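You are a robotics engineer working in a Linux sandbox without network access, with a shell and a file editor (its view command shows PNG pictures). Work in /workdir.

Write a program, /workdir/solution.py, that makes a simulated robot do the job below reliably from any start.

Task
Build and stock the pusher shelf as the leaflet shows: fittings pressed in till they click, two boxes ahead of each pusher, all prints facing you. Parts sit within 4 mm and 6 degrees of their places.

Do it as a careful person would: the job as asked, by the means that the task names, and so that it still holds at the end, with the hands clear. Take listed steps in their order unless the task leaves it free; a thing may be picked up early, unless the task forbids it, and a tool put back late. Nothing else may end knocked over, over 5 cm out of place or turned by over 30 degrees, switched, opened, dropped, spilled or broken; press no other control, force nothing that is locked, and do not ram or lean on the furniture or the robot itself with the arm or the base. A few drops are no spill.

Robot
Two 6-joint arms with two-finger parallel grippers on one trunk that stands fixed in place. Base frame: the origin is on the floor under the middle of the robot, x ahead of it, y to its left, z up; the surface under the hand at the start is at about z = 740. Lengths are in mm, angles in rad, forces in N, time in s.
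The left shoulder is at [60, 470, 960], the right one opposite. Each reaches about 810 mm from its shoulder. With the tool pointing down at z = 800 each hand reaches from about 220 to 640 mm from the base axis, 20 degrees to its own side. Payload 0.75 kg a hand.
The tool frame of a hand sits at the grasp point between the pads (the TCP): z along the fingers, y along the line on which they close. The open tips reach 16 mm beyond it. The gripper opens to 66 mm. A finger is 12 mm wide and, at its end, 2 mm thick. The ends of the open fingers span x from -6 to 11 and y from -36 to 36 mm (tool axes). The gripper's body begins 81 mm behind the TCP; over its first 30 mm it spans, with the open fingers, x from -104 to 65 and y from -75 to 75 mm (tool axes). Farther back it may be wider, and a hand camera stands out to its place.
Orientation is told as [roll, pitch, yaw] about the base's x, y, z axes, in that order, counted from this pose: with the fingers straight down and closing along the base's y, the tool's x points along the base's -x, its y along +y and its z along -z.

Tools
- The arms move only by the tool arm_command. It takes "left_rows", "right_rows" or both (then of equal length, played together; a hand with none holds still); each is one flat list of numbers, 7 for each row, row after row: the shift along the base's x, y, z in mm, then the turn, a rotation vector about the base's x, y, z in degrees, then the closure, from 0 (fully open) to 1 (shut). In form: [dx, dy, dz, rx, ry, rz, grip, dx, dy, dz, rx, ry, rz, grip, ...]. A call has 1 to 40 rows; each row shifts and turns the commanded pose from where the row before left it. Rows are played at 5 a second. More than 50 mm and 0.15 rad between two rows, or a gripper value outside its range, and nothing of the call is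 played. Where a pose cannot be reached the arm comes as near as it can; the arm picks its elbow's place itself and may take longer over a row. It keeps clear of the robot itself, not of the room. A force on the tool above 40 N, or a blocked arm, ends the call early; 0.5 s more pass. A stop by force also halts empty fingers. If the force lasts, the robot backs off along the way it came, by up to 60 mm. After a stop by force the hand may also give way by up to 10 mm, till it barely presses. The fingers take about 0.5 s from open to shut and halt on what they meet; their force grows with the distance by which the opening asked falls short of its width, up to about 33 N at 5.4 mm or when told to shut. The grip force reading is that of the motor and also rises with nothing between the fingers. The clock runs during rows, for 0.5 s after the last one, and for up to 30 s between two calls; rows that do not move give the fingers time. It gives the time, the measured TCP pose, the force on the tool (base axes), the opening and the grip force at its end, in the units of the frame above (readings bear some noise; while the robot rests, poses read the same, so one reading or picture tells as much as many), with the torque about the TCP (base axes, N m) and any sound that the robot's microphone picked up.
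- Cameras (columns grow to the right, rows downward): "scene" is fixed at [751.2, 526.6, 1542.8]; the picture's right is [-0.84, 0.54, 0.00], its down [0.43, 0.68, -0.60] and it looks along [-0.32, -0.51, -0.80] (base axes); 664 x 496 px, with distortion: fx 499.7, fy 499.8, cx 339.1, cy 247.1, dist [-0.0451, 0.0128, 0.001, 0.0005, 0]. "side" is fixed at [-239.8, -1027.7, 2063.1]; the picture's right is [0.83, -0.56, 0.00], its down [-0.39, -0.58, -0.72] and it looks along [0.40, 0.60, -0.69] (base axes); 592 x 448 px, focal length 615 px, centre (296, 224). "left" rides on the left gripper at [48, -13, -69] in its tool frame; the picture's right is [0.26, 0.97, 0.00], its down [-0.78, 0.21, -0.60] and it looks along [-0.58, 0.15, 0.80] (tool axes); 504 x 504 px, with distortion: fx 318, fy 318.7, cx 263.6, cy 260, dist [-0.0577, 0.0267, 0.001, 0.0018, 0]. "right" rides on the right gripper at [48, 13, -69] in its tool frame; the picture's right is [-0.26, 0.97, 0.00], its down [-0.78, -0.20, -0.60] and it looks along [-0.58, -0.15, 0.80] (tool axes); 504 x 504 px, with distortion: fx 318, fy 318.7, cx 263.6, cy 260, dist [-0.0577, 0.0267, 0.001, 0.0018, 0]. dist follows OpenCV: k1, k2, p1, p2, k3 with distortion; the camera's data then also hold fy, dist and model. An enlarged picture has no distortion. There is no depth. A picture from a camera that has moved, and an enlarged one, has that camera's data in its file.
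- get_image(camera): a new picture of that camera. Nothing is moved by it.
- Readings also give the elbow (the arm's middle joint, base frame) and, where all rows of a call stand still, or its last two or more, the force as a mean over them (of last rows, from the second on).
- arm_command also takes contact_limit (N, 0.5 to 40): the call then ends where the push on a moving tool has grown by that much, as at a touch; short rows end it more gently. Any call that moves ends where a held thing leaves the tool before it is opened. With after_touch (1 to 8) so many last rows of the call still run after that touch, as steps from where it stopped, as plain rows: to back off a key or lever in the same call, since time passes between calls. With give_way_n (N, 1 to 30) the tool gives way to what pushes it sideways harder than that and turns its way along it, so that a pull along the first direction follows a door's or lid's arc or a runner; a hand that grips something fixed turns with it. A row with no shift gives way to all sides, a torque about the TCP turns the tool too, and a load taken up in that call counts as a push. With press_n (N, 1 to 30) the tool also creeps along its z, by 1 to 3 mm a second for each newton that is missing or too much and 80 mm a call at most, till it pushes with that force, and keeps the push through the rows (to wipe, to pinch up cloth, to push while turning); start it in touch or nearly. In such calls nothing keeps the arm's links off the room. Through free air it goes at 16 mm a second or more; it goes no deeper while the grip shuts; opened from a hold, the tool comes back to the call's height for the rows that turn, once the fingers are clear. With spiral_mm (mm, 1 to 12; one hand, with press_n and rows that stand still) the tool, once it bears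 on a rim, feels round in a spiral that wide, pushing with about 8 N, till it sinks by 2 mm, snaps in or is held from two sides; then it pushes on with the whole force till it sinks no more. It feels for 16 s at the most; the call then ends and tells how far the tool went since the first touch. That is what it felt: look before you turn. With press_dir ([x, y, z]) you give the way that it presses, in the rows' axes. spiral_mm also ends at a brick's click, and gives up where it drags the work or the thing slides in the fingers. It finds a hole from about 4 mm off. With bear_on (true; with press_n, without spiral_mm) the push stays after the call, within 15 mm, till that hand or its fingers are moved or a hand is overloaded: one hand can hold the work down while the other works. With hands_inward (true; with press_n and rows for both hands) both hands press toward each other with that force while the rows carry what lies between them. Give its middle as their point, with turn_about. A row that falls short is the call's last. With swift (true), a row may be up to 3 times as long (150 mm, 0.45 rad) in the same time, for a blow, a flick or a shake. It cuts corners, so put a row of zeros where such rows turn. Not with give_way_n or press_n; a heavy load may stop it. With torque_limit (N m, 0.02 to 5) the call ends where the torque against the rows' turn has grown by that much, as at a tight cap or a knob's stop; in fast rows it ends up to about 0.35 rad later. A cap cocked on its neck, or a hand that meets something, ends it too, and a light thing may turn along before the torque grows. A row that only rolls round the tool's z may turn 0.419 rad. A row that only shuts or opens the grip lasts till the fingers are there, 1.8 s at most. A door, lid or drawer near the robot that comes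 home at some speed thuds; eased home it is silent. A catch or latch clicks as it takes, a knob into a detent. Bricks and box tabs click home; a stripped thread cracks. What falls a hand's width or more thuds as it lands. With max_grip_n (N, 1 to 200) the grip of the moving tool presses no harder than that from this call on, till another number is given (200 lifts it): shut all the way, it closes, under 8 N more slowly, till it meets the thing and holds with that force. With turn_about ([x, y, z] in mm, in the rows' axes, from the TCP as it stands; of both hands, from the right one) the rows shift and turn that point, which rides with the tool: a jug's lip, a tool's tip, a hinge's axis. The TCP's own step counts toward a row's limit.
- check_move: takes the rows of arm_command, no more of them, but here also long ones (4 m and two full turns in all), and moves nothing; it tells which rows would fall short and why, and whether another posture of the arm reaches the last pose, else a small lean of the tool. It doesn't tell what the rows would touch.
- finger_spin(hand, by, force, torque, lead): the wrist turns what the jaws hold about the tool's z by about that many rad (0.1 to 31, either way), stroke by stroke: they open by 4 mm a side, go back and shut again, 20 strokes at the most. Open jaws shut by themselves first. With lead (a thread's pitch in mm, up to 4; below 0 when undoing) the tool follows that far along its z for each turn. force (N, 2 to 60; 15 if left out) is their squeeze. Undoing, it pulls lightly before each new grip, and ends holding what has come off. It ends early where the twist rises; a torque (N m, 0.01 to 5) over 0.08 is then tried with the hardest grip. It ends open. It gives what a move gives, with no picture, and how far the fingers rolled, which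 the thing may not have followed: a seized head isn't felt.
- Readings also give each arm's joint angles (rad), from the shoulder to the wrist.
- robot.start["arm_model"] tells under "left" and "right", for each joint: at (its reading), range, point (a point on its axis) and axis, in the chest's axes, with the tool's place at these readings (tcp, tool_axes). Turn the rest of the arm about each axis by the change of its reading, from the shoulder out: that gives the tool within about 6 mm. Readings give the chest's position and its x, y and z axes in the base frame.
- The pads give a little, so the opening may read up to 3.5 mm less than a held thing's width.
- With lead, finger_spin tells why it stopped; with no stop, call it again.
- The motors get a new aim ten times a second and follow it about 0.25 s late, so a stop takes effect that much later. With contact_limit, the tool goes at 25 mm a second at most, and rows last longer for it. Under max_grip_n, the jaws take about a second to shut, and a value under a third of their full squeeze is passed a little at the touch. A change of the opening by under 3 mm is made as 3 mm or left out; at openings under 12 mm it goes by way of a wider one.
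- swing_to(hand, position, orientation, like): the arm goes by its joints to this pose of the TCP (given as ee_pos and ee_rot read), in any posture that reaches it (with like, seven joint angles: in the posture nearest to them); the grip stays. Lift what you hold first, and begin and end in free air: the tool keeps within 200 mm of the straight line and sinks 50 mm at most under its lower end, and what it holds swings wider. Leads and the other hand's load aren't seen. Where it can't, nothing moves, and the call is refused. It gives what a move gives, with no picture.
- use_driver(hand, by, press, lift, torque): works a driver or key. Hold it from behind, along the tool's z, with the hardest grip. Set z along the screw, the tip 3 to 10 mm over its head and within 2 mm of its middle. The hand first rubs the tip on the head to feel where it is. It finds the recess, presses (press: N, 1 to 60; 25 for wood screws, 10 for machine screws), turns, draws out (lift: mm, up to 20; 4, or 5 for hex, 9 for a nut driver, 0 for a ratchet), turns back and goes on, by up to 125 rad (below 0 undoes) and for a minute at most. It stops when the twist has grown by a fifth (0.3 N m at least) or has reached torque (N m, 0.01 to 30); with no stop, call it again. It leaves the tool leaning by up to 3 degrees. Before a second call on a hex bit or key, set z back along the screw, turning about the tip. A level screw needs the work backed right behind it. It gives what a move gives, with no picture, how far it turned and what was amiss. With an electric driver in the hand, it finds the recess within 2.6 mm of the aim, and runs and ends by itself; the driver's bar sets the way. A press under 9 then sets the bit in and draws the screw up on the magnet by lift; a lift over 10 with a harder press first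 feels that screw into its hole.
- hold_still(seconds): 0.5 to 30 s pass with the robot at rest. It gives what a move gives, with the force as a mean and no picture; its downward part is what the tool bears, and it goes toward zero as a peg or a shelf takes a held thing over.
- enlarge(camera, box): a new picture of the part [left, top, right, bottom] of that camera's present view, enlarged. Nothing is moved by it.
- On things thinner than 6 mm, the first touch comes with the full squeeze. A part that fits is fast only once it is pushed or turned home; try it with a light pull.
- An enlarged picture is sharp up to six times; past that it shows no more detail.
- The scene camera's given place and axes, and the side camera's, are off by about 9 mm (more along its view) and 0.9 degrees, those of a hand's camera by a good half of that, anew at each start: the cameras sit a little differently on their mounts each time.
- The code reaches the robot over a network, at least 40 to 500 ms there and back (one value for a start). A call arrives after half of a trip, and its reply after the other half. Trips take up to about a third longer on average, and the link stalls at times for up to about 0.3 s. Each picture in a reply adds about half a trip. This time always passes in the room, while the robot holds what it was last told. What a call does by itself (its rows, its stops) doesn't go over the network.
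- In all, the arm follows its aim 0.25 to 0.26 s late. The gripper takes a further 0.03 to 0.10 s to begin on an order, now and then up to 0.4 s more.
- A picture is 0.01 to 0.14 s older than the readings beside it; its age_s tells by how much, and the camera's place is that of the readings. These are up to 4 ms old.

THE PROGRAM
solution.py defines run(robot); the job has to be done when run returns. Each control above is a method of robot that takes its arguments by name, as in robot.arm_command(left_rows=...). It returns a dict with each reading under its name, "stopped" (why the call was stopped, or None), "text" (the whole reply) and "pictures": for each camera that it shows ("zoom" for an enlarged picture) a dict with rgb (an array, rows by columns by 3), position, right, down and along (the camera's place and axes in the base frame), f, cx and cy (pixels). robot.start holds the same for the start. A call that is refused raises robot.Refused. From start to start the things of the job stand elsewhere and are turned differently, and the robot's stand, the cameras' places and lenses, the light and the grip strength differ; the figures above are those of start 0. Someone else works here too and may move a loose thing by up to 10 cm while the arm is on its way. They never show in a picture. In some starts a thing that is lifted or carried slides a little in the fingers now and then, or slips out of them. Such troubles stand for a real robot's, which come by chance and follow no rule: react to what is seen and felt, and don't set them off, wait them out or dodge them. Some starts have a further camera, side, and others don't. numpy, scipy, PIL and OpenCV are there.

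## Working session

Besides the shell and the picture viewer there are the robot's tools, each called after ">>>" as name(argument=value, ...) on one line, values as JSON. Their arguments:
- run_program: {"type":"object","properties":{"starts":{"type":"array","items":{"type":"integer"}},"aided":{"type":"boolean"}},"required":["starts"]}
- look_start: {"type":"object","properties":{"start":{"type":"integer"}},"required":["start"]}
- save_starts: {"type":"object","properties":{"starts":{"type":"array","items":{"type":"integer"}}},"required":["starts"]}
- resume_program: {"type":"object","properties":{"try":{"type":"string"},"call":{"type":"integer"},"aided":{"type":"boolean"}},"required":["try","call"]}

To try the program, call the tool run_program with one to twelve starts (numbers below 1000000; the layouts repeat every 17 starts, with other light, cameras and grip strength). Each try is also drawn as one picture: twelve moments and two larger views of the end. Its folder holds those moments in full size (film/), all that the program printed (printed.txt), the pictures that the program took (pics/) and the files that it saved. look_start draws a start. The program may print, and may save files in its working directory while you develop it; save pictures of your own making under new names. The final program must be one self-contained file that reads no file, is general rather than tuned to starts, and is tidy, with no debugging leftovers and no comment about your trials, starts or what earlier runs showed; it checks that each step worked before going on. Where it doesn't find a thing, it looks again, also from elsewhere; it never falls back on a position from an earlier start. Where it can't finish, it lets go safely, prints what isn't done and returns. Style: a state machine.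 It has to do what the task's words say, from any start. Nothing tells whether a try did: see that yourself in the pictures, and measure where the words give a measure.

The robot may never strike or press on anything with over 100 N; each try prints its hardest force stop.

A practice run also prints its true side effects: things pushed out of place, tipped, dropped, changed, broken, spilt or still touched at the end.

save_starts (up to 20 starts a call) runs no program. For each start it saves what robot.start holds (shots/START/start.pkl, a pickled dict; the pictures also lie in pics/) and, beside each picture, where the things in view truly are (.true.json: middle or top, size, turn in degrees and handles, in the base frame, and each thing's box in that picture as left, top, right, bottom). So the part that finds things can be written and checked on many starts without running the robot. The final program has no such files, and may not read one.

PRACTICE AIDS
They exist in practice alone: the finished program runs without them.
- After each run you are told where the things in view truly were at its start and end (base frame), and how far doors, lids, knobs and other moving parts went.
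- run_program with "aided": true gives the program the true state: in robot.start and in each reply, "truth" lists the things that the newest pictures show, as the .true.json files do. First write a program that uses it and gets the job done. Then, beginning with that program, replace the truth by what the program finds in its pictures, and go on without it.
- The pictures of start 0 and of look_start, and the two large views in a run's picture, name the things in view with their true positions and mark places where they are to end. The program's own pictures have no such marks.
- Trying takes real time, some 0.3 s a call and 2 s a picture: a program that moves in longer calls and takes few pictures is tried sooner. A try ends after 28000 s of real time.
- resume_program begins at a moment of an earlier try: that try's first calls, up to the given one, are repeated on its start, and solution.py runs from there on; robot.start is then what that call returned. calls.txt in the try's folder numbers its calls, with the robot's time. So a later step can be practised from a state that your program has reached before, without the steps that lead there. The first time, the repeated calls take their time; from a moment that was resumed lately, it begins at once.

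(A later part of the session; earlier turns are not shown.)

```bash
cd /workdir; cat src/g_job.py
```

```text
# --------------------------------------------------------------------------------------------------- job

# How the helper best looks at a part that goes in: azimuth, elevation and distance.
OUTLOOKS = {"fence": (-62, 36, 300), "strip": (-55, 28, 300), "flag": (-50, 28, 330)}
# How high over its seat a fitting may be let go, and how hard a part is pressed in the fingers and under them.
ENTERED = {"track": 4.7, "divider": 3.3, "fence": 6, "strip": 8, "flag": 5}
PRESS_HELD = {"track": 8, "divider": 26, "fence": 29, "strip": 12, "flag": 26}
PRESS_FREE = {**dict.fromkeys(CLICKING, 32), "strip": 12, **dict.fromkeys(BOX_LOOKS, 9)}


class Job:
    """The state machine.  Each state is a method that does one step, checks it and gives the next state."""

    TROUBLES = 25

    def __init__(self, robot):
        self.link = Link(robot)
        self.arms = {side: Arm(self.link, side) for side in SIGN}
        self.world = World(self.arms)
        self.eyes = Eyes(self.link, self.world)
        self.builder, self.helper = self.arms[BUILDER], self.arms[HELPER]
        self.todo = list(STEPS)
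        self.unread, self.lost = [], {}
        self.plan = self.focus = None
        self.troubles = self.retries = self.presses = 0

    def run(self, state=None):
        state = state or self.calibrate
        while state:
            try:
                state = state()
            except Trouble as trouble:
                print(f"Trouble: {trouble}")
                self.troubles += 1
                state = self.recover if self.troubles < self.TROUBLES + 4 else self.report if state == self.give_up else self.give_up

    # -- moving about

    def move(self, arm, joints):
        """Takes an arm along a free route; the other arm makes room if it has nothing to hold."""
        other = self.arms[OTHER[arm.side]]
        crowded = arm.blocks(joints).gap(other.blocks(), 40) < 40
        route = None if crowded and not other.load else self.world.route(arm, joints)
        if route is None and not other.load:
            self.send_home(other)
            route = self.world.route(arm, joints)
        if route is None:
            raise Trouble(f"the {arm.side} arm has no free way")
        arm.follow(route)

    def send_home(self, arm):
        if abs(arm.joints - HOME[arm.side]).max() > 0.1:
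            route = self.world.route(arm, HOME[arm.side])
            if route is None:
                raise Trouble(f"the {arm.side} arm has no free way home")
            arm.follow(route)

    def hover(self, arm, tool, heights=(70, 95, 120, 150)):
        """Brings the tool to the least height above a pose at which all is clear, with the other arm out of the way."""
        other = self.arms[OTHER[arm.side]]
        if not other.load and arm.blocks(solve_joints(arm.side, tool)).gap(other.blocks(), 60) < 60:
            self.send_home(other)
        options = [solve_joints(arm.side, raised(arm.side, tool, height)) for height in heights]
        gaps = arm.blocks(np.array(options)).gap(self.world.obstacles(), 18)
        self.move(arm, options[gaps.argmax()])

    def tour(self, viewpoints, centre=(0, 0), sides=SIGN):
        """Views from each of these viewpoints, about a centre, that the free arms can take."""
        views = []
        for arm in (self.arms[side] for side in sides if not self.arms[side].load):
            sign = SIGN[arm.side]
            arm.open_to(FULL_OPENING)
            for x, y, *angles in np.array(viewpoints) * [1, sign, sign, 1, 1, sign]:
                joints = self.world.viewpoint(arm, (centre[X] + x, centre[Y] + y, TABLE), *angles)
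                if joints is not None:
                    self.move(arm, joints)
                    views.append(self.eyes.look(arm))
            self.send_home(arm)
        return views

    def missing(self, *kinds):
        """How many things of each kind are needed but not known."""
        needed = Counter(step.kind for step in self.todo if not kinds or step.kind in kinds)
        return needed - Counter(thing.kind for thing in self.world.things if thing not in self.world.built)

    def varied(self, viewpoints):
        """After a trouble, things are looked at from other places than before."""
        return np.array(viewpoints) + self.world.random.normal(0, (25, 25, 15, 5, 15, 10), np.shape(viewpoints)) * (self.troubles > 0)

    def note_prints(self, views, things):
        self.unread += [box for box in things if box.kind in BOX_LOOKS and read_prints(views, box, self.world.things) < 0.5]

    # -- states: getting to know the table

    def calibrate(self):
        """Finds each camera's place on its hand."""
        for arm in self.arms.values():
            arm.offsets = arm.usual_offsets = np.zeros(6)
            arm.rise(max(1040 - arm.tool[Z, 3], 1))
        for arm in self.arms.values():
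            arm.follow([HOME[arm.side]])
        for arm in self.arms.values():
            arm.follow([solve_joints(arm.side, shift(560, 220 * SIGN[arm.side], 1050) @ turn(Y, -45 * DEG) @ TOOL_DOWN)])
            widths = {}
            for opening in (40, 16):
                arm.open_to(opening)
                widths[self.eyes.look(arm)] = arm.width
            if share(calibrate_mount(arm, widths)) < 0.4:
                raise Trouble(f"the {arm.side} camera does not show the fingers clearly")
        return self.survey

    def survey(self):
        """Calibrates the joints on the deck, and finds everything on the table."""
        world, eyes = self.world, self.eyes
        world.things = []
        views = self.tour(self.varied(TABLE_VIEWS))
        sightings = sight_deck(views)
        if not sightings:
            raise Trouble("the deck is not to be seen")
        closer = self.tour(self.varied(DECK_VIEWS), np.median([pose[:2, 3] for pose in sightings.values()], 0))
        views += closer
        world.deck = calibrate_on_deck(self.arms, {**sightings, **sight_deck(closer)})
        world.things = [world.deck]
        eyes.recalibrate(views, (8, 5, 3, 3))
        eyes.find(views, {"stand": 1, **self.missing(*BOX_LOOKS)}, TABLE_REGION)
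        eyes.recalibrate(views, (8, 5, 3, 3))
        world.stand = next((thing for thing in world.things if thing.kind == "stand"), None)
        if world.stand is None or self.missing(*BOX_LOOKS).total() > 1:
            world.stand = None
            raise Trouble("the stand and the boxes are not all to be seen")
        eyes.find_stand_parts(views)
        eyes.find(views, self.missing(), TABLE_REGION)
        corners = join([thing.hull for thing in world.things]).corners()[..., :2]
        world.bounds = np.array([corners.min((0, 1)) - [0, 15], corners.max((0, 1))])
        eyes.find_leaflet(views)
        self.note_prints(views, world.loose)
        return self.search if self.missing() else self.choose

    def search(self):
        """Looks again: around the place where something went wrong, then all over the table.

        What is found nowhere may still be, hard to see, where it was, or in the stand: the hand will look closely.
        """
        world, views, known = self.world, [], list(self.world.things)
        if self.focus is not None:
            views = self.tour(self.varied(CLOSE_VIEWS), self.focus, sorted(SIGN, key=lambda side: norm(SHOULDER[side][:2] - self.focus))[:1])
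            self.eyes.audit(views)
            self.eyes.find(views, self.missing(), self.focus + [[-230], [230]], toppled=True, propped=True)
        if self.missing() or self.focus is None:
            views += self.tour(self.varied(TABLE_VIEWS))
            self.eyes.audit(views)
            self.eyes.find(views, self.missing(), TABLE_REGION, toppled=True)
            for thing in known:
                if thing not in world.things and self.missing(thing.kind) and world.has_room_for(thing):
                    world.things.append(thing)
            world.expect_in_stand(self.missing(*IN_STAND))
        self.note_prints(views, [thing for thing in world.things if thing not in known])
        self.lost, self.focus = {**dict.fromkeys(self.missing(), self.focus), **self.lost}, None
        return self.choose

    def read_box(self):
        """Looks squarely at both broad faces of a box whose front is in doubt."""
        box, views = self.plan.thing, []
        arm = self.arms[self.plan.legs[0].side]
        arm.open_to(FULL_OPENING)
        for normal in (box.pose[:3, Y], -box.pose[:3, Y]):
            points = box.middle + 16 * normal + np.outer((-20, 0, 20), box.pose[:3, Z])
            joints = self.world.viewpoint(arm, box.middle, np.arctan2(normal[Y], normal[X]) / DEG + 180, 55, 260, points=points)
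            if joints is not None and normal[Z] > -0.5:
                self.move(arm, joints)
                views.append(self.eyes.look(arm))
                self.eyes.confirm(views[-1:], box)
        read_prints(views, box, self.world.things)
        self.unread.remove(box)
        return self.choose

    # -- states: bringing a part

    def choose(self):
        world, self.plan, self.retries = self.world, None, 0
        if not self.todo or self.troubles >= self.TROUBLES:
            return self.park
        steps = [step for step in self.todo if step.stage == self.todo[0].stage]
        things = [thing for thing in world.loose if thing.kind == steps[0].kind]
        self.plan = world.plan_tidying(steps)
        if not self.plan and not things:
            self.focus = self.lost.get(steps[0].kind)
            raise Trouble(f"no {steps[0].kind} is known")
        if not self.plan and world.deck_is_placed():
            self.plan = world.plan_part(steps, things)
        if not self.plan and not world.deck_is_placed(strictly=True):
            self.plan = world.plan_deck([step for step in self.todo if step.kind == "track"])
        self.plan = self.plan or world.plan_clearing([thing for thing in things if thing.moves < 3 and not thing.base])
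        if not self.plan:
            raise Trouble(f"there is no way to go on with the {steps[0].name}")
        return self.read_box if self.plan.thing in self.unread else self.reach

    def reach(self):
        """Brings the fingers to their grip on the thing, looking twice on the way down."""
        world, thing, (side, grip, _) = self.world, self.plan.thing, self.plan.legs[0]
        arm = self.arms[side]

        def goal(height=0.0):
            return shift(z=height) @ (levelled(thing.pose @ grip.pose) if grip.width else thing.pose @ grip.pose)

        arm.open_to(max(grip.opening, 45))
        self.hover(arm, goal())
        expected = thing.middle
        self.eyes.confirm([self.eyes.look(arm)], thing, afresh=True)
        if norm(thing.middle - expected) > 12:
            raise Trouble(f"the {thing.kind} has been moved")
        arm.open_to(grip.opening)
        arm.go_straight(goal(22))
        if grip.width:
            self.eyes.confirm([self.eyes.look(arm)], thing)
        arm.home_in(goal(20), tolerance=1.5, tries=2)
        floors = TABLE_TOP + join([world.deck.hull, world.stand.hull] * thing.is_propped)
        touches = thing is world.deck or not grip.width or fingers(grip.opening).at(goal(-3)).gap(floors, 1) < 0
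        arm.go_straight(goal(3 if touches else 0.5), 8.0)
        left = arm.home_in(goal(2.5 * touches), tolerance=1.2, height_weight=0.25 if touches else 0.7)
        if norm(left * [1, 1, 0.6 if touches else 1]) > 5:
            raise Trouble(f"the {side} hand does not get down to the {thing.kind}")
        if touches:
            arm.touch_down()
        return self.slide_deck if thing is world.deck else self.pick if grip.width else self.drag

    def pick(self):
        side, grip, _ = self.plan.legs[0]
        self.arms[side].take(self.plan.thing, grip)
        self.arms[side].rise(45)
        return self.next_leg()

    def next_leg(self):
        return self.hand_over if len(self.plan.legs) > 1 else self.insert if self.plan.step else self.set_down

    def drag(self):
        """Draws a flat thing along the table under the fingertips."""
        thing, (side, _, poses) = self.plan.thing, self.plan.legs[0]
        arm = self.arms[side]
        arm.push(6)
        arm.haul(poses[-1] @ invert(poses[0]) @ arm.tool)
        arm.ease()
        arm.rise(70)
        thing.pose = poses[-1]
        self.forget(thing)
        self.plan = None
        return self.search

    def slide_deck(self):
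        """Takes the deck's weight, and slides and turns it in short moves, making up for how far it trails."""
        world, deck, (side, grip, poses) = self.world, self.world.deck, self.plan.legs[0]
        arm, gripped = self.arms[side], apply(grip.pose, TIP)
        deck.moves += 1
        if deck.moves % 12 == 0:
            raise Trouble("the deck does not come to its place")
        arm.open_to(0)
        floor = apply(arm.tool, TIP)[Z]
        arm.take_weight(4)
        for pose in (*poses[2:-1:2], *[poses[-1]] * 4):
            lead = yaw_of(invert(deck.pose) @ arm.tool @ invert(grip.pose))
            tips = apply(invert(deck.pose) @ arm.tool, TIP)
            if arm.width < grip.width - 4 or abs(lead) > 28 * DEG or norm(tips - gripped) > 20 or TABLE + tips[Z] > floor + 4.5:
                break
            if norm(difference(deck.pose, pose) * [1, 1, 0, 0, 0, 150]) > 6:
                before = arm.tool
                arm.go_straight(pose @ shift(*tips[:2], floor + 1.5) @ turn(Z, lead) @ shift(*-gripped - (0, 0, TABLE)) @ grip.pose, 10.0)
                world.set_local_poses({deck: flattened(arm.tool @ invert(before) @ deck.pose)})
                views = [self.eyes.look(arm)]
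                found = self.eyes.measure(views, {**self.eyes.landmarks(views, deck), deck: BORNE}, (40, *FAR))[deck]
                world.set_local_poses({deck: flattened(deck.pose)})
                if found < FOUND:
                    break
        arm.ease()
        arm.open_to(grip.opening)
        arm.rise(75)
        self.eyes.confirm([self.eyes.look(arm)], deck, afresh=True)
        return self.choose

    def hand_over(self):
        thing, (giving, taking, *rest) = self.plan.thing, self.plan.legs
        giver, taker = self.arms[giving.side], self.arms[taking.side]

        def goal(distance):
            return thing.pose @ taking.grip.pose @ shift(z=-distance)

        self.move(giver, solve_joints(giver.side, giving.target @ giving.grip.pose))
        taker.open_to(taking.grip.opening + 8)
        self.move(taker, solve_joints(taker.side, goal(65)))
        self.eyes.confirm([self.eyes.look(taker), self.eyes.look(giver)], thing, afresh=True)
        taker.go_straight(goal(28))
        self.eyes.confirm([self.eyes.look(taker), self.eyes.look(giver)], thing)
        taker.home_in(goal(22), tolerance=1.5, tries=2)
        taker.go_straight(goal(0), 10.0)
        taker.home_in(goal(0), tolerance=1.2, tries=2)
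        taker.take(thing, taking.grip)
        self.plan = self.plan._replace(legs=[taking, *rest])
        giver.let_go(16)
        giver.go_straight(giver.tool @ shift(z=-giving.grip.opening - 25))
        return self.next_leg()

    def set_down(self):
        """Puts the held thing on a free place, or back into the stand."""
        world, thing, (side, _, target) = self.world, self.plan.thing, self.plan.legs[0]
        arm = self.arms[side]
        slot = invert(world.stand.pose) @ target if thing.shape.hull.at(target).gap(world.stand.hull, 1) < 0 else None

        def goal(height):
            return shift(z=height) @ (target if slot is None else world.stand.pose @ slot) @ invert(arm.load.pose)

        self.hover(arm, goal(0), (40, 70, 100))
        if slot is not None:
            views = [self.eyes.look(arm)]
            self.eyes.measure(views, self.eyes.landmarks(views, world.stand), NEAR)
        arm.go_straight(goal(15))
        arm.home_in(goal(14), tolerance=2.5 if slot is None else 1.0)
        arm.go_straight(goal(-1), 6.0, free=False)
        if (arm.tool - goal(0))[Z, 3] > 5:
            arm.touch_down()
        if (arm.tool - goal(0))[Z, 3] > (12 if slot is None else 8) and self.retries < 5:
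            raise Trouble(f"the {thing.kind} does not get down")
        arm.ease()
        arm.let_go(12)
        thing.pose, thing.moves = shift(*(thing.pose - target)[:2, 3]) @ target, thing.moves + 1
        if slot is not None:
            thing.put_on(world.stand, slot)
        arm.rise(75)
        self.eyes.confirm([self.eyes.look(arm)], thing, afresh=True)
        return self.choose

    # -- states: building a part in

    def post(self, arm, thing, poses):
        """Puts an arm's camera where it sees, past the other arm, the foot of a thing that is about to take these poses."""
        world, other = self.world, self.arms[OTHER[arm.side]]
        corners = thing.shape.hull[:1].at(poses[-1]).corners()[0]
        points = corners[corners[:, Z].argsort()[:4]] + [0, 0, 14]
        tools = poses[[0, -1]] @ invert(thing.pose) @ other.tool
        bodies = join([arm_blocks(other.side, joints, other.width) for joints in solve_joints(other.side, tools)])
        arm.open_to(FULL_OPENING)
        outlook = OUTLOOKS.get(thing.kind, (-60, 35, 300)) if arm is self.helper else (35, 40, 290)
        outlook += world.random.uniform((-15, -3, -30), (15, 12, 30)) * (self.retries > 0)
        joints = world.viewpoint(arm, points.mean(0), *outlook, points=points, also=bodies)
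        if joints is None:
            raise Trouble(f"the place of the {thing.kind} cannot be watched")
        self.move(arm, joints)

    def watch(self, thing):
        middle = (thing.middle + thing.pose[:3, 3]) / 2
        return [self.eyes.look(arm, None if arm.load else middle) for arm in (self.builder, self.helper)]

    def sight(self, thing):
        """Measures a thing against the deck with both cameras; gives its pose in the deck's frame."""
        self.eyes.confirm(self.watch(thing), self.world.deck, thing)
        return self.world.on_deck(thing)

    def line_up(self, thing, pose, tolerance):
        """Brings the held thing to a pose over the deck, by sight, till looking again changes little."""
        arm, world = self.builder, self.world

        def is_near(first, second):
            return abs(difference(first, second) * [1, 1, 0.5, 40, 40, 70]).max() < tolerance

        def approach():
            goal = world.deck.pose @ pose @ invert(arm.load.pose)
            gap = difference(arm.tool, goal)
            if norm(gap[:3]) > 6 or norm(gap[3:5]) > 1.2 * DEG:
                arm.go_straight(shift(z=1) @ goal, 12.0)
            arm.home_in(goal, arm.load.pose[:3, 3], 0.9 * tolerance, 6, 0.4)

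        approach()
        for _ in range(3):
            expected, seen = world.on_deck(thing), self.sight(thing)
            if not is_near(seen, pose):
                approach()
            if is_near(seen, pose) or is_near(seen, expected):
                break

    def insert(self):
        """Brings the part over its seat, where the helper watches it; the clear fence shows only lower down."""
        thing, arm, deck = self.plan.thing, self.builder, self.world.deck
        ways = deck.pose @ self.way_in()
        self.hover(arm, ways[0] @ invert(arm.load.pose), (0, 25, 50, 80))
        self.post(self.helper, thing, ways)
        self.eyes.confirm(self.watch(thing), deck, *[thing] * (thing.kind != "fence"), afresh=True)
        self.presses = 0
        return self.stock if thing.kind in BOX_LOOKS else self.fit_in

    def way_in(self):
        return way_in(self.plan.step) @ invert(self.plan.step.seat) @ self.plan.legs[0].target

    def fit_in(self):
        """Lowers a fitting into its pocket and presses it.

        If it stays on the rim, the hand feels for the way in, or lines it up anew, a little toward its lower end.
        """
        thing, step, target, arm, deck = self.plan.thing, self.plan.step, self.plan.legs[0].target, self.builder, self.world.deck
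        _, low, home = self.way_in()
        clicks, depth = self.link.clicks, (home - low)[:3, 3]
        half = thing.shape.length * thing.shape.hull.halves[0] * (thing.kind != "flag")
        for attempt in range(4):
            if attempt % 2 and thing.kind not in ("fence", "strip"):
                arm.feel_in(10)
            else:
                if attempt:
                    arm.rise(max((low - self.world.on_deck(thing))[Z, 3], 0) + 3)
                self.line_up(thing, low, 0.9)
                arm.go_straight(shift(*deck.pose[:3, :3] @ depth) @ arm.tool, 3.0, free=False)
            arm.press(PRESS_HELD[thing.kind], arm.load.pose[:3, 3])
            arm.ease()
            if self.link.clicks > clicks:
                self.release(target)
                return self.step_done
            seen = self.sight(thing)
            ends = apply(seen, [-half, half])
            heights = ends[:, Z] - step.seat[Z, 3]
            if (heights.mean() if thing.kind == "track" else heights.max()) < ENTERED[thing.kind] and norm((seen - target)[:2, 3]) < 4.5:
                self.release(between(seen, target, 2)[1])
                return self.press_home if thing.kind in CLICKING else self.check
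            if np.ptp(heights) > 2:
                low = shift(*1.5 * unit(ends[heights.argmin()] - ends[heights.argmax()])[:2]) @ low
        raise Trouble(f"the {step.name} does not go in")

    def release(self, seat):
        """Lets go of a fitting and draws back; the leaning strip is first nudged upright, so that it drops home."""
        thing, arm, deck = self.plan.thing, self.builder, self.world.deck
        arm.let_go(5)
        thing.put_on(deck, seat)
        if thing.kind == "strip":
            arm.go_straight(shift(*3 * deck.pose[:3, Y]) @ arm.tool, 4.0, free=False)
        arm.go_straight(arm.tool @ shift(z=-25), 10.0)
        arm.rise(40)

    def stock(self):
        """Pushes the pusher back with the box, and lowers the box behind the fence; if it lands on a divider, tries beside."""
        thing, arm, world = self.plan.thing, self.builder, self.world
        high, back, down = self.way_in()
        ahead = [box for box in world.built if box.kind == thing.kind]

        def reaches(pose):
            arm.go_straight(world.deck.pose @ pose @ invert(arm.load.pose), 6.0, free=False)
            return world.on_deck(thing)[Z, 3] < pose[Z, 3] + 6

        self.line_up(thing, high, 2.0)
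        reaches(back)
        for box in ahead:
            box.put_on(world.deck, shift(y=33) @ self.plan.step.seat)
        for aside in shift(x=np.array([0, 2.5, -2.5, 0])):
            self.line_up(thing, aside @ back, 1.5)
            if reaches(aside @ shift(z=-20) @ back) and reaches(aside @ down):
                arm.let_go(16)
                thing.put_on(world.deck, self.plan.step.seat)
                for box in ahead:
                    box.put_on(world.deck, shift(y=28) @ self.plan.step.seat)
                arm.rise(45)
                return self.press_home if ahead else self.check
            arm.rise(max(back[Z, 3] - world.on_deck(thing)[Z, 3], 1))
        raise Trouble(f"the {self.plan.step.name} does not go down")

    def press_home(self):
        """Presses a part down with the shut fingertips, on its higher side, and draws it toward its seat."""
        thing, target, arm, deck = self.plan.thing, self.plan.legs[0].target, self.builder, self.world.deck
        self.presses += 1
        top = 10 if thing.kind == "track" else thing.shape.hull.corners()[..., Z].max()
        halves = thing.shape.hull.halves[0, :2]
        along, most = np.eye(3)[halves.argmax()], min(0.4 * halves.max(), 28)
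        asides = (np.clip(400 * thing.seat[Z, :3] @ along, -most, most), 0, most, -most)
        grips = (self.world.touch(BUILDER, thing, aside * along + [0, 0, top]) for aside in asides)
        grip = next((grip for grip in grips if grip.merit > UNFIT / 2), None)
        if grip is None:
            raise Trouble(f"the {thing.kind} cannot be reached to press it")
        arm.open_to(0)
        self.hover(arm, thing.pose @ grip.pose, (35, 60, 90))
        arm.go_straight(shift(z=16) @ thing.pose @ grip.pose, 12.0)
        arm.home_in(shift(z=15) @ thing.pose @ grip.pose, tolerance=1.5, tries=2)
        clicks = self.link.clicks
        arm.go_straight(thing.pose @ grip.pose, 5.0, free=False)
        astray = (apply(deck.pose @ target @ grip.pose, TIP) - apply(thing.pose @ grip.pose, TIP))[:2]
        if norm(astray) > 3:
            arm.push(4)
            arm.haul(shift(*astray) @ arm.tool)
        arm.press(PRESS_FREE[thing.kind])
        arm.ease()
        arm.rise(60)
        thing.put_on(deck, between(thing.seat, target, 2)[1])
        return self.step_done if self.link.clicks > clicks else self.check

    def check(self):
        """Looks at a part that was let go without a click: it is in its seat, is pressed again or is taken up anew."""
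        thing, target = self.plan.thing, self.plan.legs[0].target
        for arm in (self.builder, self.helper):
            self.post(arm, thing, thing.pose[None])
        error = abs(difference(target, self.sight(thing)))
        off, askew = error[:2].max(), norm(error[3:]) / DEG - self.presses
        if thing.kind in BOX_LOOKS:
            is_home = off < 6 and error[Z] < 2.5 and askew < 3
        elif thing.kind in CLICKING:
            is_home = off < 3.8 and error[Z] < 0.7 and askew < 3 and self.presses > 1
        else:
            is_home = off < 3.8 and error[Z] < 2.5 and askew < 5.5
        if is_home:
            return self.step_done
        if off < 9 and askew < 20 and self.presses < 3:
            return self.press_home
        if self.retries < 2:
            self.retries += 1
            thing.put_on(self.world.deck, between(thing.seat, target, 2)[1])
            return self.check
        print(f"The {self.plan.step.name} is not in its seat.")
        self.troubles += 1
        thing.base = None
        return self.choose

    def step_done(self):
        if self.plan.thing.kind in CLICKING:
            self.plan.thing.put_on(self.world.deck, self.plan.legs[0].target)
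        self.todo.remove(self.plan.step)
        print(f"The {self.plan.step.name} is in.")
        return self.choose

    # -- states: after a trouble, and at the end

    def forget(self, thing):
        """Strikes a part whose place is in doubt off the list; the search begins where it was last."""
        self.focus = self.lost[thing.kind] = thing.middle[:2]
        thing.moves += thing.base is self.world.stand
        if thing is not self.world.deck and (thing.base is not self.world.stand or thing.moves > 1):
            self.world.things.remove(thing)

    def recover(self):
        """Draws the hands back.  A held part is tried again, and then put down; one left at its seat is checked."""
        world = self.world
        for arm in self.arms.values():
            if not arm.holding:
                arm.let_go(10)
        for arm in sorted(self.arms.values(), key=lambda arm: arm.holding):
            near = join([thing.hull for thing in world.things if world.holders.get(thing) is not arm]) + TABLE_TOP
            if arm.blocks().gap(near, 25) < 25:
                arm.back_off()
        if world.stand is None:
            return self.calibrate if self.troubles < 4 else self.report
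        for thing, arm in world.holders.items():
            self.retries += 1
            if self.retries > 3 or self.troubles >= self.TROUBLES:
                self.plan = world.plan_put_down(arm)
            return self.review if self.retries == 2 else self.next_leg()
        if self.plan:
            thing, step = self.plan.thing, self.plan.step
            if step and len(self.plan.legs) == 1 and norm((world.on_deck(thing) - step.seat)[:3, 3]) < 40 and self.retries < 5:
                self.retries += 1
                thing.put_on(world.deck, between(world.on_deck(thing), self.plan.legs[0].target, 2)[1])
                return self.check
            self.forget(thing)
        self.plan = None
        return self.search if self.troubles < self.TROUBLES else self.park

    def review(self):
        """While one hand holds a part, the other looks whether the deck has been moved."""
        world, holder = self.world, self.arms[self.plan.legs[0].side]
        self.send_home(holder)
        self.eyes.audit(self.tour(self.varied(CLOSE_VIEWS), world.deck.pose[:2, 3]))
        if self.plan.step and not world.deck_is_placed():
            self.plan = world.plan_put_down(holder)
        return self.next_leg()

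    def give_up(self):
        """Lowers what is still held till it rests on something, and lets go."""
        for thing, arm in self.world.holders.items():
            arm.send([(0, 0, -10, 0, 0, 0)] * int((thing.hull.corners()[..., Z].min() - TABLE) / 10 + 2), contact_limit=6)
            arm.let_go(12)
            arm.back_off()
        return self.report

    def park(self):
        for arm in self.arms.values():
            self.send_home(arm)
        return self.report

    def report(self):
        print("Not done: " + ", ".join(step.name for step in self.todo) if self.todo else "The shelf is built and stocked.")
        return None


def run(robot):
    Job(robot).run()
```

```bash
cd /workdir; cat src/e_plan.py
```

```text
# ---------------------------------------------------------------------------------------------- planning

BUILDER, HELPER = "right", "left"
OTHER = {"left": "right", "right": "left"}
HOME = {side: solve_joints(side, shift(330, 400 * SIGN[side], 1040) @ TOOL_DOWN) for side in SIGN}
FACING_ROBOT = -90 * DEG
UNFIT = -1000.0

Leg = namedtuple("Leg", "side grip target")
Plan = namedtuple("Plan", "score thing step legs")


def levelled(tools):
    """Tool poses rolled about the fingertips until these are nearly at one height, and kept above the table."""
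    roll = np.arctan(tools[..., Z, Y] / np.minimum(tools[..., Z, Z], -1e-6))
    tips = tools @ shift(*TIP) @ turn(X, np.clip(roll, -3.5 * DEG, 3.5 * DEG) - roll)
    lowest = tips[..., Z, 3] - 4.8 * abs(tips[..., Z, X]) - 25 * abs(tips[..., Z, Y])
    return shift(z=np.maximum(TABLE - 1 - lowest, 0)) @ tips @ shift(*-TIP)


def one_grip(family, index):
    return family._replace(pose=family.pose[index], merit=family.merit[index])


class World:
    """Where everything is, and what the arms can do among it."""

    def __init__(self, arms):
        self.arms = arms
        self.deck = self.stand = None
        self.things = []
        self.bounds = np.array([[200.0, -520.0], [850.0, 580.0]])
        self.random = np.random.default_rng(0)

    @property
    def holders(self):
        return {arm.load.thing: arm for arm in self.arms.values() if arm.load}

    @property
    def built(self):
        return [thing for thing in self.things if thing.base and thing.base is self.deck]

    @property
    def loose(self):
        """The parts that are still to be built in and that no hand holds."""
        wanted = {step.kind for step in STEPS}
        return [thing for thing in self.things if thing.kind in wanted and thing not in (*self.built, *self.holders)]

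    def local_pose(self, thing):
        """A thing's pose in the frame of what carries it: a tool, a base or the table."""
        return self.holders[thing].load.pose if thing in self.holders else thing.seat if thing.base else thing.pose

    def likely_pose(self, thing):
        """The same before a new look: fingers and slots hold a thing straight, whatever the last look told."""
        if thing in self.holders:
            return squared(self.holders[thing].load.pose, self.holders[thing].load.grip)
        return IN_STAND[thing.kind] if thing.base and thing.base is self.stand else self.local_pose(thing)

    def set_local_poses(self, poses):
        """Sets such poses, and moves held and seated things along with what carries them."""
        for thing, pose in poses.items():
            thing.pose = pose
        for thing, arm in self.holders.items():
            arm.load = arm.load._replace(pose=poses.get(thing, arm.load.pose))
            thing.pose = arm.tool @ arm.load.pose
        for thing in self.things:
            if thing.base:
                thing.put_on(thing.base, poses.get(thing, thing.seat))

    def on_deck(self, thing):
        return invert(self.deck.pose) @ thing.pose

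    def expect_in_stand(self, kinds):
        for kind in kinds:
            self.things.append(Thing(kind, None))
            self.things[-1].put_on(self.stand, IN_STAND[kind])

    def has_room_for(self, thing):
        """Whether a thing could be where it seems to be: not inside another one, nor behind the leaflet's foot."""
        boards = [other for other in self.things if other.kind == "leaflet"]
        places = [apply(invert(board.pose), thing.middle) for board in boards]
        return (thing.hull.gap(join([other.hull for other in self.things if other not in boards]), 5) > -3
                and not any(abs(x) < 210 and y > -5 for x, y, _ in places))

    def obstacles(self, *left_out):
        """The things, what may stand beyond them to either side, and the plate that the arms stand on."""
        (_, right), (_, left) = self.bounds
        beyond = blocks(BLACK, (200, 1000, right - 400, right - 45, TABLE, TABLE + 90),
                        (200, 1000, left + 45, left + 400, TABLE, TABLE + 40))
        return join([thing.hull for thing in self.things if thing not in (*left_out, *self.holders)]) + beyond + ROBOT_PLATE

    # -- single poses and ways between them

    def rate(self, side, ways, opening, obstacles, touched=None):
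        """How good each way (a row of tool poses) is: the room around the hand, in the joints, and little lean."""
        joints = solve_joints(side, ways)
        room = joint_room(joints).min(1)
        scores = np.full(len(ways), UNFIT)
        fit_ones = np.flatnonzero((room > 0) & (ways[:, :, Z, Z].max(1) < -0.6))
        body = arm_blocks(side, joints[fit_ones], opening)
        gap = body.gap(obstacles, 8).min(1, initial=8)
        clear = (gap > 0.5) & (HAND.at(ways[fit_ones]).gap(TABLE_TOP + self.deck.hull, 6).min(1, initial=6) > 5)
        if touched:
            clear &= body.gap(touched, 2).min(1, initial=2) > 1
        lean = np.arccos(-ways[fit_ones, -1, Z, Z].clip(-1, 1))
        scores[fit_ones] = np.where(clear, 4 * np.sqrt(abs(gap)) + 20 * np.minimum(room[fit_ones], 0.3) - 7 * lean, UNFIT)
        return scores

    def route(self, arm, goal):
        """Joint angles that lead the arm clear of everything to its goal, or None."""
        side, start = arm.side, arm.joints
        obstacles = self.obstacles() + TABLE_TOP + self.arms[OTHER[side]].blocks().grown(20)
        ends = np.array([start, goal])
        tools, end_gaps = tool_pose(side, ends), arm.blocks(ends).gap(obstacles, 25)

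        def is_clear(first, last, care):
            joints = np.linspace(first, last, int(abs(last - first).max() / 0.03) + 2)
            away = norm(apply(tool_pose(side, joints), TIP)[:, None] - apply(tools, TIP))
            needed = np.minimum(18 * care, (end_gaps - 3 + 0.25 * care * away).min(1))
            return (arm.blocks(joints).gap(obstacles, 20) >= needed).all()

        def exits(end, tool, care):
            options = solve_joints(side, np.array([raised(side, tool @ shift(z=-back), height) for back, height
                                                   in ((0, 40), (0, 90), (0, 150), (80, 0), (80, 70))]))
            return [end] + [joints for joints in options if joint_room(joints) > -0.1 and is_clear(end, joints, care)]

        for care in (1, 0.45):
            pairs = list(itertools.product(*(exits(end, tool, care) for end, tool in zip(ends, tools))))
            ways = [[start, first, *via, last, goal] for first, last in pairs
                    for via in ([], [HOME[side]], [(HOME[side] + (first + last) / 2) / 2])]
            for way in sorted(ways, key=lambda way: norm(np.diff(way, axis=0) * [3, 3, 3, 1, 1, 0.5]).sum()):
                if all(is_clear(first, last, care) for first, last in zip(way[1:-2], way[2:-1])):
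                    return [last for first, last in zip(way, way[1:]) if abs(last - first).max() > 1e-4] or [goal]
        return None

    def viewpoint(self, arm, target, azimuth, elevation, distance, roll=0.0, points=None, also=NOTHING):
        """Joint angles from which the hand's camera sees the target about as asked, and sees these points."""
        tried = np.array(list(itertools.product((0, -15, 15, -30, 30, -50, 50), (0, -10, 10, -20, 20), (0, -50, 50, 110), (0, -35, 35))))
        azimuths, elevations, distances, rolls = (tried + (azimuth, elevation, distance, roll)).T
        cameras = (shift(*target) @ turn(Z, azimuths * DEG) @ turn(Y, elevations * DEG) @ shift(x=-distances)
                   @ turn(X, rolls * DEG) @ turn(Y, -18 * DEG) @ make_pose([[0, 0, 1], [1, 0, 0], [0, 1, 0]], (0, 0, 0)))
        joints = solve_joints(arm.side, cameras @ invert(arm.mount))
        costs = norm(tried * [1, 1.3, 0.25, 0.6])
        obstacles = self.obstacles() + TABLE_TOP + also.grown(15)
        best, least = None, np.inf
        for k in (k for k in np.argsort(costs) if joint_room(joints[k]) > 0.08):
            if costs[k] >= least:
                break
            if arm.blocks(joints[k]).gap(obstacles, 31) > 30:
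                hidden = 0
                if points is not None:
                    rays = points - cameras[k, :3, 3]
                    scene = join([thing.parts for thing in self.things]) + also
                    hidden = (scene.trace(cameras[k, :3, 3], unit(rays))[0] < norm(rays) - 3).mean()
                if costs[k] + 120 * hidden < least and (also is NOTHING or self.route(arm, joints[k])):
                    best, least = joints[k], costs[k] + 120 * hidden
        return best

    def touch(self, side, thing, point, slide=(0, 0, 0)):
        """The best grip, with its merit, for the shut fingertips to press on a point of a thing and slide it."""
        place = apply(thing.pose, point)
        toward = np.arctan2(*(place - SHOULDER[side])[1::-1])
        way, lean, spin = np.array(list(itertools.product((0, -30, 30), range(0, 51, 5), range(0, 360, 20)))).T * DEG
        tips = turn(Z, toward + way) @ turn(Y, -lean) @ turn(Z, spin) @ TOOL_DOWN
        tools = shift(*place) @ tips @ shift(4.8 * np.clip(tips[:, Z, X] / 0.1, -1, 1)) @ shift(*-TIP)
        under = thing.shape.hull.at(shift(z=-4) @ thing.pose)
        scores = self.rate(side, np.stack([shift(z=30) @ tools, tools], 1), 0, self.obstacles(thing, self.deck), under)
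        scores += np.minimum(self.rate(side, shift(*slide) @ tools[:, None], 0, self.obstacles(thing, self.deck)), 0)
        thinnest = thing.shape.hull.halves[-1, :2].argmin()
        across = abs(tools[:, :3, Y] @ thing.pose[:3, thinnest])
        if thing.kind == "track":
            scores += 8 * across
        elif thing.shape.hull.halves[-1, thinnest] < 3 and thing.pose[Z, Z] > 0.9:
            scores += UNFIT * (across > 0.45)
        scores -= 8 * lean + 0.5 * abs(solve_joints(side, tools)[:, 5] - self.arms[side].joints[5])
        return Grip(invert(thing.pose) @ tools[scores.argmax()], 0, 0, scores.max())

    # -- grips

    def pick_scores(self, side, thing, pose, wanted=None):
        """For each family of grips, how well each (wanted) one takes the thing at this pose.

        Where it lies on the deck or the stand, the fingertips may come down on these as on the table.
        """
        floors = [self.deck, self.stand] * Thing(thing.kind, pose).is_propped * (not thing.base)
        scores, obstacles = [], self.obstacles(thing, *floors) + join([floor.hull for floor in floors]).at(shift(z=-6))
        for k, family in enumerate(GRIPS[thing.kind]):
            tools = pose @ family.pose
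            slant = abs(tools[:, Z, Y])
            chosen = (slant < 0.55) & (tools[:, Z, Z] < -0.6) & (True if wanted is None else wanted[k] > UNFIT / 2)
            ways = shift(z=np.array([50, 22, 0])) @ levelled(tools[chosen])[:, None]
            scores.append(np.full(len(tools), UNFIT))
            scores[k][chosen] = ((family.merit - 30 * np.maximum(slant - 0.15, 0))[chosen]
                                 + self.rate(side, ways, family.opening, obstacles, thing.shape.hull.at(pose)))
        return scores

    def best_pick(self, thing, pose, sides=SIGN):
        return max(scores.max() for side in sides for scores in self.pick_scores(side, thing, pose))

    def seat_scores(self, thing, step, flip):
        """For each family of grips, how well each one brings the thing to its seat."""
        poses = self.deck.pose @ way_in(step) @ turn(Z, flip)
        yielding = [other for other in self.built if (step.kind, other.kind) == ("fence", "track")
                    or step.kind == "strip" or step.kind in BOX_LOOKS and abs(other.seat - step.seat)[X, 3] < 5]
        obstacles = self.obstacles(thing, self.deck, *yielding)
        scores = [np.full(len(family.pose), UNFIT) for family in GRIPS[thing.kind]]
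        for k, family in enumerate(GRIPS[thing.kind][:2 if thing.kind == "track" else 1]):
            scores[k] = family.merit + self.rate(BUILDER, poses @ family.pose[:, None], family.width + 7, obstacles)
        return scores

    @staticmethod
    def best_grip(thing, *score_lists):
        sums = [sum(scores) for scores in zip(*score_lists)]
        k = int(np.argmax([scores.max() for scores in sums]))
        return sums[k].max(), one_grip(GRIPS[thing.kind][k], sums[k].argmax())

    @staticmethod
    def good_grips(thing, scores, count):
        ranked = sorted(((score, k, i) for k, family in enumerate(scores) for i, score in enumerate(family)
                         if score > UNFIT / 2), reverse=True)
        return [(score, one_grip(GRIPS[thing.kind][k], i)) for score, k, i in ranked[:count]]

    # -- whole transfers

    def spots(self, thing, up, obstacles, sides):
        """Free places within these arms' reach where the thing could lie with a given side up, the best first."""
        places = self.random.uniform(*self.bounds, (12000, 2))
        reaches = np.array([norm(places - SHOULDER[side][:2]) for side in sides])
        yaws = self.random.integers(0, 4, len(places)) * np.pi / 2 + self.random.choice([0, 0, 0, -0.3, 0.3, 0.75], len(places))
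        poses = on_table(*places.T, yaws) @ max(thing.shape.rests, key=lambda rest: rest[Z, :3] @ up)
        corners = np.array([apply(poses, corner)[:, :2] for corner in thing.shape.hull.corners().reshape(-1, 3)])
        inside = ((corners >= self.bounds[0]) & (corners <= self.bounds[1])).all((0, 2)) & (reaches.max(0) < 700)
        gaps = thing.shape.hull.at(poses[inside]).gap(obstacles, 30)
        brink = np.maximum(self.bounds[0, X] + 30 - corners[..., X].min(0), 0)
        costs = (np.maximum(reaches, 540).sum(0) + 0.1 * norm(places - thing.pose[:2, 3]) + 1.5 * brink)[inside] - 3 * gaps
        return poses[inside][[k for k in np.argsort(costs)[:1500] if gaps[k] > 11]]

    def plan_by_table(self, thing, seats=None, keep_out=NOTHING):
        """Puts the thing down where the builder can take it for its seat; without seats, just out of the way."""
        best = Plan(UNFIT, thing, None, [])
        for side in SIGN:
            picks = self.pick_scores(side, thing, thing.pose)
            if max(map(np.max, picks)) < UNFIT / 2:
                continue
            tested = 0
            for pose in self.spots(thing, thing.pose[Z, :3], self.obstacles(thing) + keep_out, (side, BUILDER if seats else side))[:400]:
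                score, grip = self.best_grip(thing, picks, self.pick_scores(side, thing, pose, picks))
                if seats and score > best.score:
                    score = min(score, max(self.best_grip(thing, seat, self.pick_scores(BUILDER, thing, pose, seat))[0] for seat in seats))
                if score > best.score:
                    best = Plan(score, thing, None, [Leg(side, grip, pose)])
                tested += best.score > UNFIT / 2
                if tested > 50:
                    break
        return best

    def plan_put_down(self, arm):
        """Gets rid of what an arm holds: back into the stand, or onto a free place."""
        thing, grip, _ = arm.load
        obstacles = self.obstacles(thing)
        slots = [self.stand.pose @ IN_STAND[thing.kind]] if thing.kind in IN_STAND else []
< truncated 64 characters >, obstacles, [arm.side])):
            tools = np.array(poses).reshape(-1, 1, 4, 4) @ grip.pose
            scores = self.rate(arm.side, shift(z=np.array([50, 22, 0])) @ tools, grip.opening, obstacles)
            if scores.max(initial=UNFIT) > UNFIT / 2:
                return Plan(scores.max(), thing, None, [Leg(arm.side, grip, poses[scores.argmax()])])
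        raise Trouble(f"there is no place to put the {thing.kind} down")

    def plan_drag(self, thing):
        """Draws a flat thing with a fingertip to where a hand can take it."""
        best = Plan(UNFIT, thing, None, [])
        middle = thing.shape.hull.poses[-1, :3, 3] + thing.shape.hull.halves[-1] * np.round(thing.pose[Z, :3])
        for side, bearing, length in itertools.product(SIGN, np.arange(0, 360, 20) * DEG, (50, 90, 130, 170, 220, 280)):
            slide = length * np.array([np.cos(bearing), np.sin(bearing), 0])
            poses = between(thing.pose, shift(*slide) @ thing.pose, 8)
            gaps = thing.shape.hull.at(poses).gap(self.obstacles(thing), 25)
            score = self.best_pick(thing, poses[-1], [side]) + 0.3 * gaps[2:].min() - length / 40
            if score > best.score and gaps.min() > min(8, gaps[0] - 1):
                grip = self.touch(side, thing, middle, slide)
                if grip.merit > UNFIT / 2:
                    best = Plan(score, thing, None, [Leg(side, grip, poses)])
        return best

    def meeting(self, thing, grips):
        """The best pose in the air for the thing to pass between hands with these grips, and its score."""
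        left, right = (grips[side].pose[:3, Z] for side in ("left", "right"))
        down, across = unit(left + right), unit(right - left)
        upright = make_pose([np.cross(across, -down), across, -down], (0, 0, 0))
        middle = np.mean([apply(grip.pose, TIP) for grip in grips.values()], 0)
        x, y, yaw, pitch, roll = np.array(list(itertools.product(
            (380, 470), (-40, 40), (-0.7, -0.35, 0, 0.35, 0.7), (0, -0.35, -0.7), (-0.4, 0, 0.4)))).T
        poses = shift(x, y, TABLE + 190) @ turn(Z, yaw) @ turn(Y, pitch) @ turn(X, roll) @ upright @ shift(*-middle)
        joints = {side: solve_joints(side, (poses @ grip.pose)[:, None] @ shift(z=np.array([0, -70]))) for side, grip in grips.items()}
        room = np.minimum(*(joint_room(way).min(1) for way in joints.values()))
        for k in (k for k in np.argsort(-room)[:6] if room[k] > 0.05):
            bodies = [arm_blocks(side, joints[side][k, 0], grips[side].opening) for side in SIGN]
            if (bodies[0].gap(bodies[1], 8) > 7
                    and (bodies[0] + bodies[1] + thing.shape.hull.at(poses[k])).gap(self.obstacles(thing), 26) > 25):
                return 20 * min(room[k], 0.3), poses[k]
        return UNFIT, None

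    def handovers(self, thing, giver, held, taken):
        """Ways to pass the thing from one of the held grips to one of the taken ones: score, both grips, pose."""
        pairs = []
        for (first, give), (second, take) in itertools.product(held, taken):
            if -0.5 < give.pose[:3, Z] @ take.pose[:3, Z] < 0.62 and norm(apply(give.pose, TIP) - apply(take.pose, TIP)) > 25:
                pairs.append((first + second, give, take))
        found = []
        for score, give, take in sorted(pairs, key=lambda pair: -pair[0])[:400]:
            hands = [(fingers(grip.opening) + HAND).at(grip.pose) for grip in (give, take)]
            gap = hands[0].gap(hands[1], 25)
            if gap > 10:
                room, pose = self.meeting(thing, {giver: give, OTHER[giver]: take})
                if pose is not None:
                    found.append((score + room + 0.3 * gap - 13.5, give, take, pose))
                if len(found) > 12:
                    break
        return found

    def plan_by_hand(self, thing, step, picks, seat, flip):
        """Passes the thing from the helper to the builder; if need be from the builder to the helper first."""
        target = step.seat @ turn(Z, flip)
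        finals = self.good_grips(thing, seat, 40)
        plans = [Plan(score, thing, step, [Leg(HELPER, give, pose), Leg(BUILDER, take, target)]) for score, give, take, pose
                 in self.handovers(thing, HELPER, self.good_grips(thing, picks[HELPER], 80), finals)]
        if not plans and max(map(np.max, picks[BUILDER])) > UNFIT / 2:
            every = self.good_grips(thing, [family.merit + self.random.uniform(8, 14, len(family.merit))
                                            for family in GRIPS[thing.kind]], 400)
            for score, middle, take, second in self.handovers(thing, HELPER, every, finals[:10]):
                plans += [Plan(min(score, other) - 5, thing, step,
                               [Leg(BUILDER, give, first), Leg(HELPER, middle, second), Leg(BUILDER, take, target)])
                          for other, give, _, first in self.handovers(thing, BUILDER, self.good_grips(thing, picks[BUILDER], 40), [(12, middle)])]
        return max(plans, key=lambda plan: plan.score, default=Plan(UNFIT, thing, step, []))

    def plan_part(self, steps, things, direct_only=False):
        """The best plan to bring one of the things toward the seat of one of the steps."""
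        flips = (0, np.pi) if things[0].kind in REVERSIBLE else (0,)
        seats = [(step, flip, self.seat_scores(things[0], step, flip)) for step in steps for flip in flips]
        seats = [entry for entry in seats if max(map(np.max, entry[2])) > UNFIT / 2]
        picks = {thing: {side: self.pick_scores(side, thing, thing.pose) for side in SIGN} for thing in things}
        plans = [Plan(UNFIT, None, None, [])]
        for thing, (step, flip, seat) in itertools.product(things, seats):
            score, grip = self.best_grip(thing, picks[thing][BUILDER], seat)
            plans.append(Plan(score, thing, step, [Leg(BUILDER, grip, step.seat @ turn(Z, flip))]))
        for thing in sorted(things, key=lambda thing: -max(map(np.max, picks[thing][HELPER] + picks[thing][BUILDER]))):
            if direct_only or not seats or max(plan.score for plan in plans) > 14:
                break
            first = [entry for entry in seats if entry[0] is seats[0][0]]
            if thing.pose[Z, Z] > 0.9 and thing.kind not in IN_STAND:
                plan = self.plan_by_table(thing, [seat for _, _, seat in first])
                plans.append(plan._replace(score=plan.score - 4 - 10 * thing.moves))
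            if max(plan.score for plan in plans) < 14:
                for step, flip, seat in first:
                    plan = self.plan_by_hand(thing, step, picks[thing], seat, flip)
                    plans.append(plan._replace(score=plan.score - 8))
        if seats and not direct_only and max(plan.score for plan in plans) < UNFIT / 2:
            plans += [self.plan_drag(thing) for thing in things if thing.hull.corners()[..., Z].max() < TABLE + 20]
        best = max(plans, key=lambda plan: plan.score)
        return best if best.score > UNFIT / 2 else None

    # -- the deck's place

    @staticmethod
    def stretch(deck_poses):
        """How far the builder has to reach for the far side of the deck; a lean of the tool helps only straight ahead."""
        way = apply(deck_poses, (DIVIDER_X[0], -10, 0))[..., :2] - SHOULDER[BUILDER][:2]
        return np.maximum(norm(way), norm(way - (90, 0)) + 59)

    def deck_is_placed(self, strictly=False):
        """Whether it faces the robot within reach; once the building is under way, more is let pass."""
        stretch, askew, gap = (655, 4 * DEG, 8) if strictly or len(self.built) < 4 else (680, 12 * DEG, -5)
        return (self.stretch(self.deck.pose) < stretch and abs(wrap(yaw_of(self.deck.pose) - FACING_ROBOT)) < askew
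                and self.deck.hull.gap(self.stand.hull, 20) > gap)

    def deck_way(self):
        """Poses that slide and turn the deck to a place within reach; for each, the things in its way."""
        (x, y), yaw = self.deck.pose[:2, 3], yaw_of(self.deck.pose)
        angle = wrap(FACING_ROBOT - yaw)
        hull = self.deck.shape.hull
        fixed = join([thing.hull for thing in self.things if thing.kind in ("stand", "leaflet")])
        loose = [thing for thing in self.loose if not thing.base]
        efforts = np.array([600 if self.best_pick(thing, thing.pose) < UNFIT / 2 else 50 if thing.kind == "track" else 110 for thing in loose])
        grid = np.array(list(itertools.product(np.arange(380, 660, 12.0), np.arange(-240, 140, 15.0))))
        goals = on_table(*grid.T, FACING_ROBOT)
        ends = grid[(self.stretch(goals) < 642) & (hull.at(goals).gap(fixed, 25) > 22)]
        pivots = np.array([[x, y]])
        if abs(angle) > 12 * DEG:
            turning = hull.at(on_table(grid[:, :1], grid[:, 1:], yaw + np.linspace(0, angle, 9))).gap(fixed, 30).min(1)
            pivots = np.concatenate([pivots, grid[turning > min(12, turning.max() - 2)]])

        def way(pivot, end):
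            marks = np.array([(x, y, yaw), (*pivot, yaw), (*pivot, yaw + angle), (*end, yaw + angle)])
            marks = marks[[0, 3]] if len(pivots) == 1 else marks
            return on_table(*np.concatenate([marks[:1]] + [np.linspace(a, b, int(norm((b - a) * [1, 1, 145]) / 12) + 2)[1:]
                                                            for a, b in zip(marks, marks[1:])]).T)

        def length(pivot, end):
            return norm(pivot - (x, y)) + norm(end - pivot) + 0.8 * max(self.stretch(on_table(*end, FACING_ROBOT)), 600)

        options = [(pivot, end) for pivot in pivots for end in sorted(ends, key=lambda end: length(pivot, end))[:60 // len(pivots) + 2]]
        best, least = None, np.inf
        for pivot, end in sorted(options, key=lambda option: length(*option))[:300]:
            poses = way(pivot, end)
            swept = hull.at(poses)
            gaps = swept.gap(fixed, 8)
            if length(pivot, end) < least and gaps.min() >= min(7, gaps[0] - 1):
                gaps = np.array([swept.gap(thing.hull, 14) for thing in loose])
                blocked = gaps < np.minimum(13, gaps[:, :1] - 1)
                cost = length(pivot, end) + efforts @ blocked.any(1)
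                if cost < least:
                    best, least = (poses, [[loose[i] for i in np.flatnonzero(column)] for column in blocked.T]), cost
        if best is None:
            raise Trouble("there is no room to bring the deck within reach")
        return best

    def plan_stroke(self, poses):
        """The hand and grip that take the deck farthest along these poses, and the poses that they manage.

        Only upright fingers can turn the deck: leaning ones ride up out of its shallow pockets.
        """
        riders = join([thing.shape.hull.at(thing.seat) for thing in self.built])
        obstacles, plans = self.obstacles(self.deck, *self.built), []
        for side, family in itertools.product(SIGN, GRIPS["deck"]):
            usable = np.flatnonzero((fingers(family.opening) + HAND).at(family.pose).gap(riders, 3) > 2)
            ways = poses @ family.pose[usable, None]
            counts = np.cumprod(joint_room(solve_joints(side, ways)) > 0.05, 1).sum(1)
            marks = np.linspace(0, np.maximum(counts - 1, 0), 7, axis=1).astype(int)
            ways, ends = ways[np.arange(len(ways))[:, None], marks], poses[marks[:, -1]]
            levers, travel = apply(ways[:, 0], TIP)[:, :2] - poses[0, :2, 3], unit(ends[:, :2, 3] - poses[0, :2, 3])
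            turning = np.minimum(abs(wrap(yaw_of(ends) - yaw_of(poses[0]))) / 0.4, 1)
            leans = np.arccos(-family.pose[usable, Z, Z].clip(-1, 1))
            askew = (abs(levers[:, X] * travel[:, Y] - levers[:, Y] * travel[:, X])
                     + turning * (0.4 * norm(levers) + 320 * np.maximum(leans - 15 * DEG, 0)))
            scores = 0.5 * self.rate(side, np.concatenate([shift(z=40) @ ways[:, :1], ways], 1), family.opening, obstacles)
            scores += 14 * counts / len(poses) + family.merit[usable] - askew / 8 + UNFIT * (counts < min(4, len(poses)))
            scores += self.random.normal(0, 0.3 * min(self.deck.moves, 5), len(scores))
            plans += [Plan(scores[k], self.deck, None, [Leg(side, one_grip(family, usable[k]), poses[:counts[k]])])
                      for k in np.flatnonzero(scores > UNFIT / 4)]
        return max(plans, key=lambda plan: plan.score, default=None)

    def plan_clearing(self, things, keep_out=NOTHING):
        """Takes one of the things out of a zone, or else takes away what hems it in or fills its only place."""
        for thing in things:
            plan = self.plan_by_table(thing, keep_out=keep_out)
            if plan.score > UNFIT / 2:
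                return plan
        for thing, bar in itertools.product(things, self.loose):
            if bar is not thing and bar.moves < 2 and not bar.base and (bar.kind in BOX_LOOKS or bar.hull.gap(thing.hull, 60) < 60):
                without = copy.copy(self)
                without.things = [other for other in self.things if other is not bar]
                wish = without.plan_by_table(thing, keep_out=keep_out)
                if wish.score > UNFIT / 2:
                    places = [thing.shape.hull.at(pose).grown(15) for pose in (thing.pose, wish.legs[0].target)]
                    plan = self.plan_by_table(bar, keep_out=keep_out + join(places))
                    if plan.score > UNFIT / 2:
                        return plan
        return None

    def plan_tidying(self, steps):
        """Takes the topmost part that lies on other things: to its seat if it is due, or else to a free place."""
        for thing in sorted((thing for thing in self.loose if thing.is_propped), key=lambda thing: -thing.middle[Z]):
            due = thing.kind == steps[0].kind and self.deck_is_placed()
            plan = due and self.plan_part(steps, [thing]) or self.plan_clearing([thing])
            if plan:
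                return plan
        return None

    def plan_deck(self, track_steps):
        """What to do next to get the deck to its place: slide it, or clear its way."""
        poses, blockers = self.deck_way()
        free = next((k for k, things in enumerate(blockers) if things), len(poses))
        if free == len(poses):
            return self.plan_stroke(poses)
        in_the_way = list(dict.fromkeys(thing for things in blockers for thing in things))
        tracks = [thing for thing in in_the_way if thing.kind == "track"]
        squared = abs(wrap(yaw_of(poses[0]) - FACING_ROBOT)) < 6 * DEG
        seating = self.plan_part(track_steps, tracks, direct_only=True) if tracks and squared else None
        if seating and seating.score > 25:
            return seating
        swept = join([self.deck.shape.hull.at(pose).grown(4) for pose in (*poses[::2], poses[-1])])
        return (self.plan_clearing(in_the_way, swept) or free > 4 and self.plan_stroke(poses[:free - 1])
                or seating or tracks and self.plan_part(track_steps, tracks))
```

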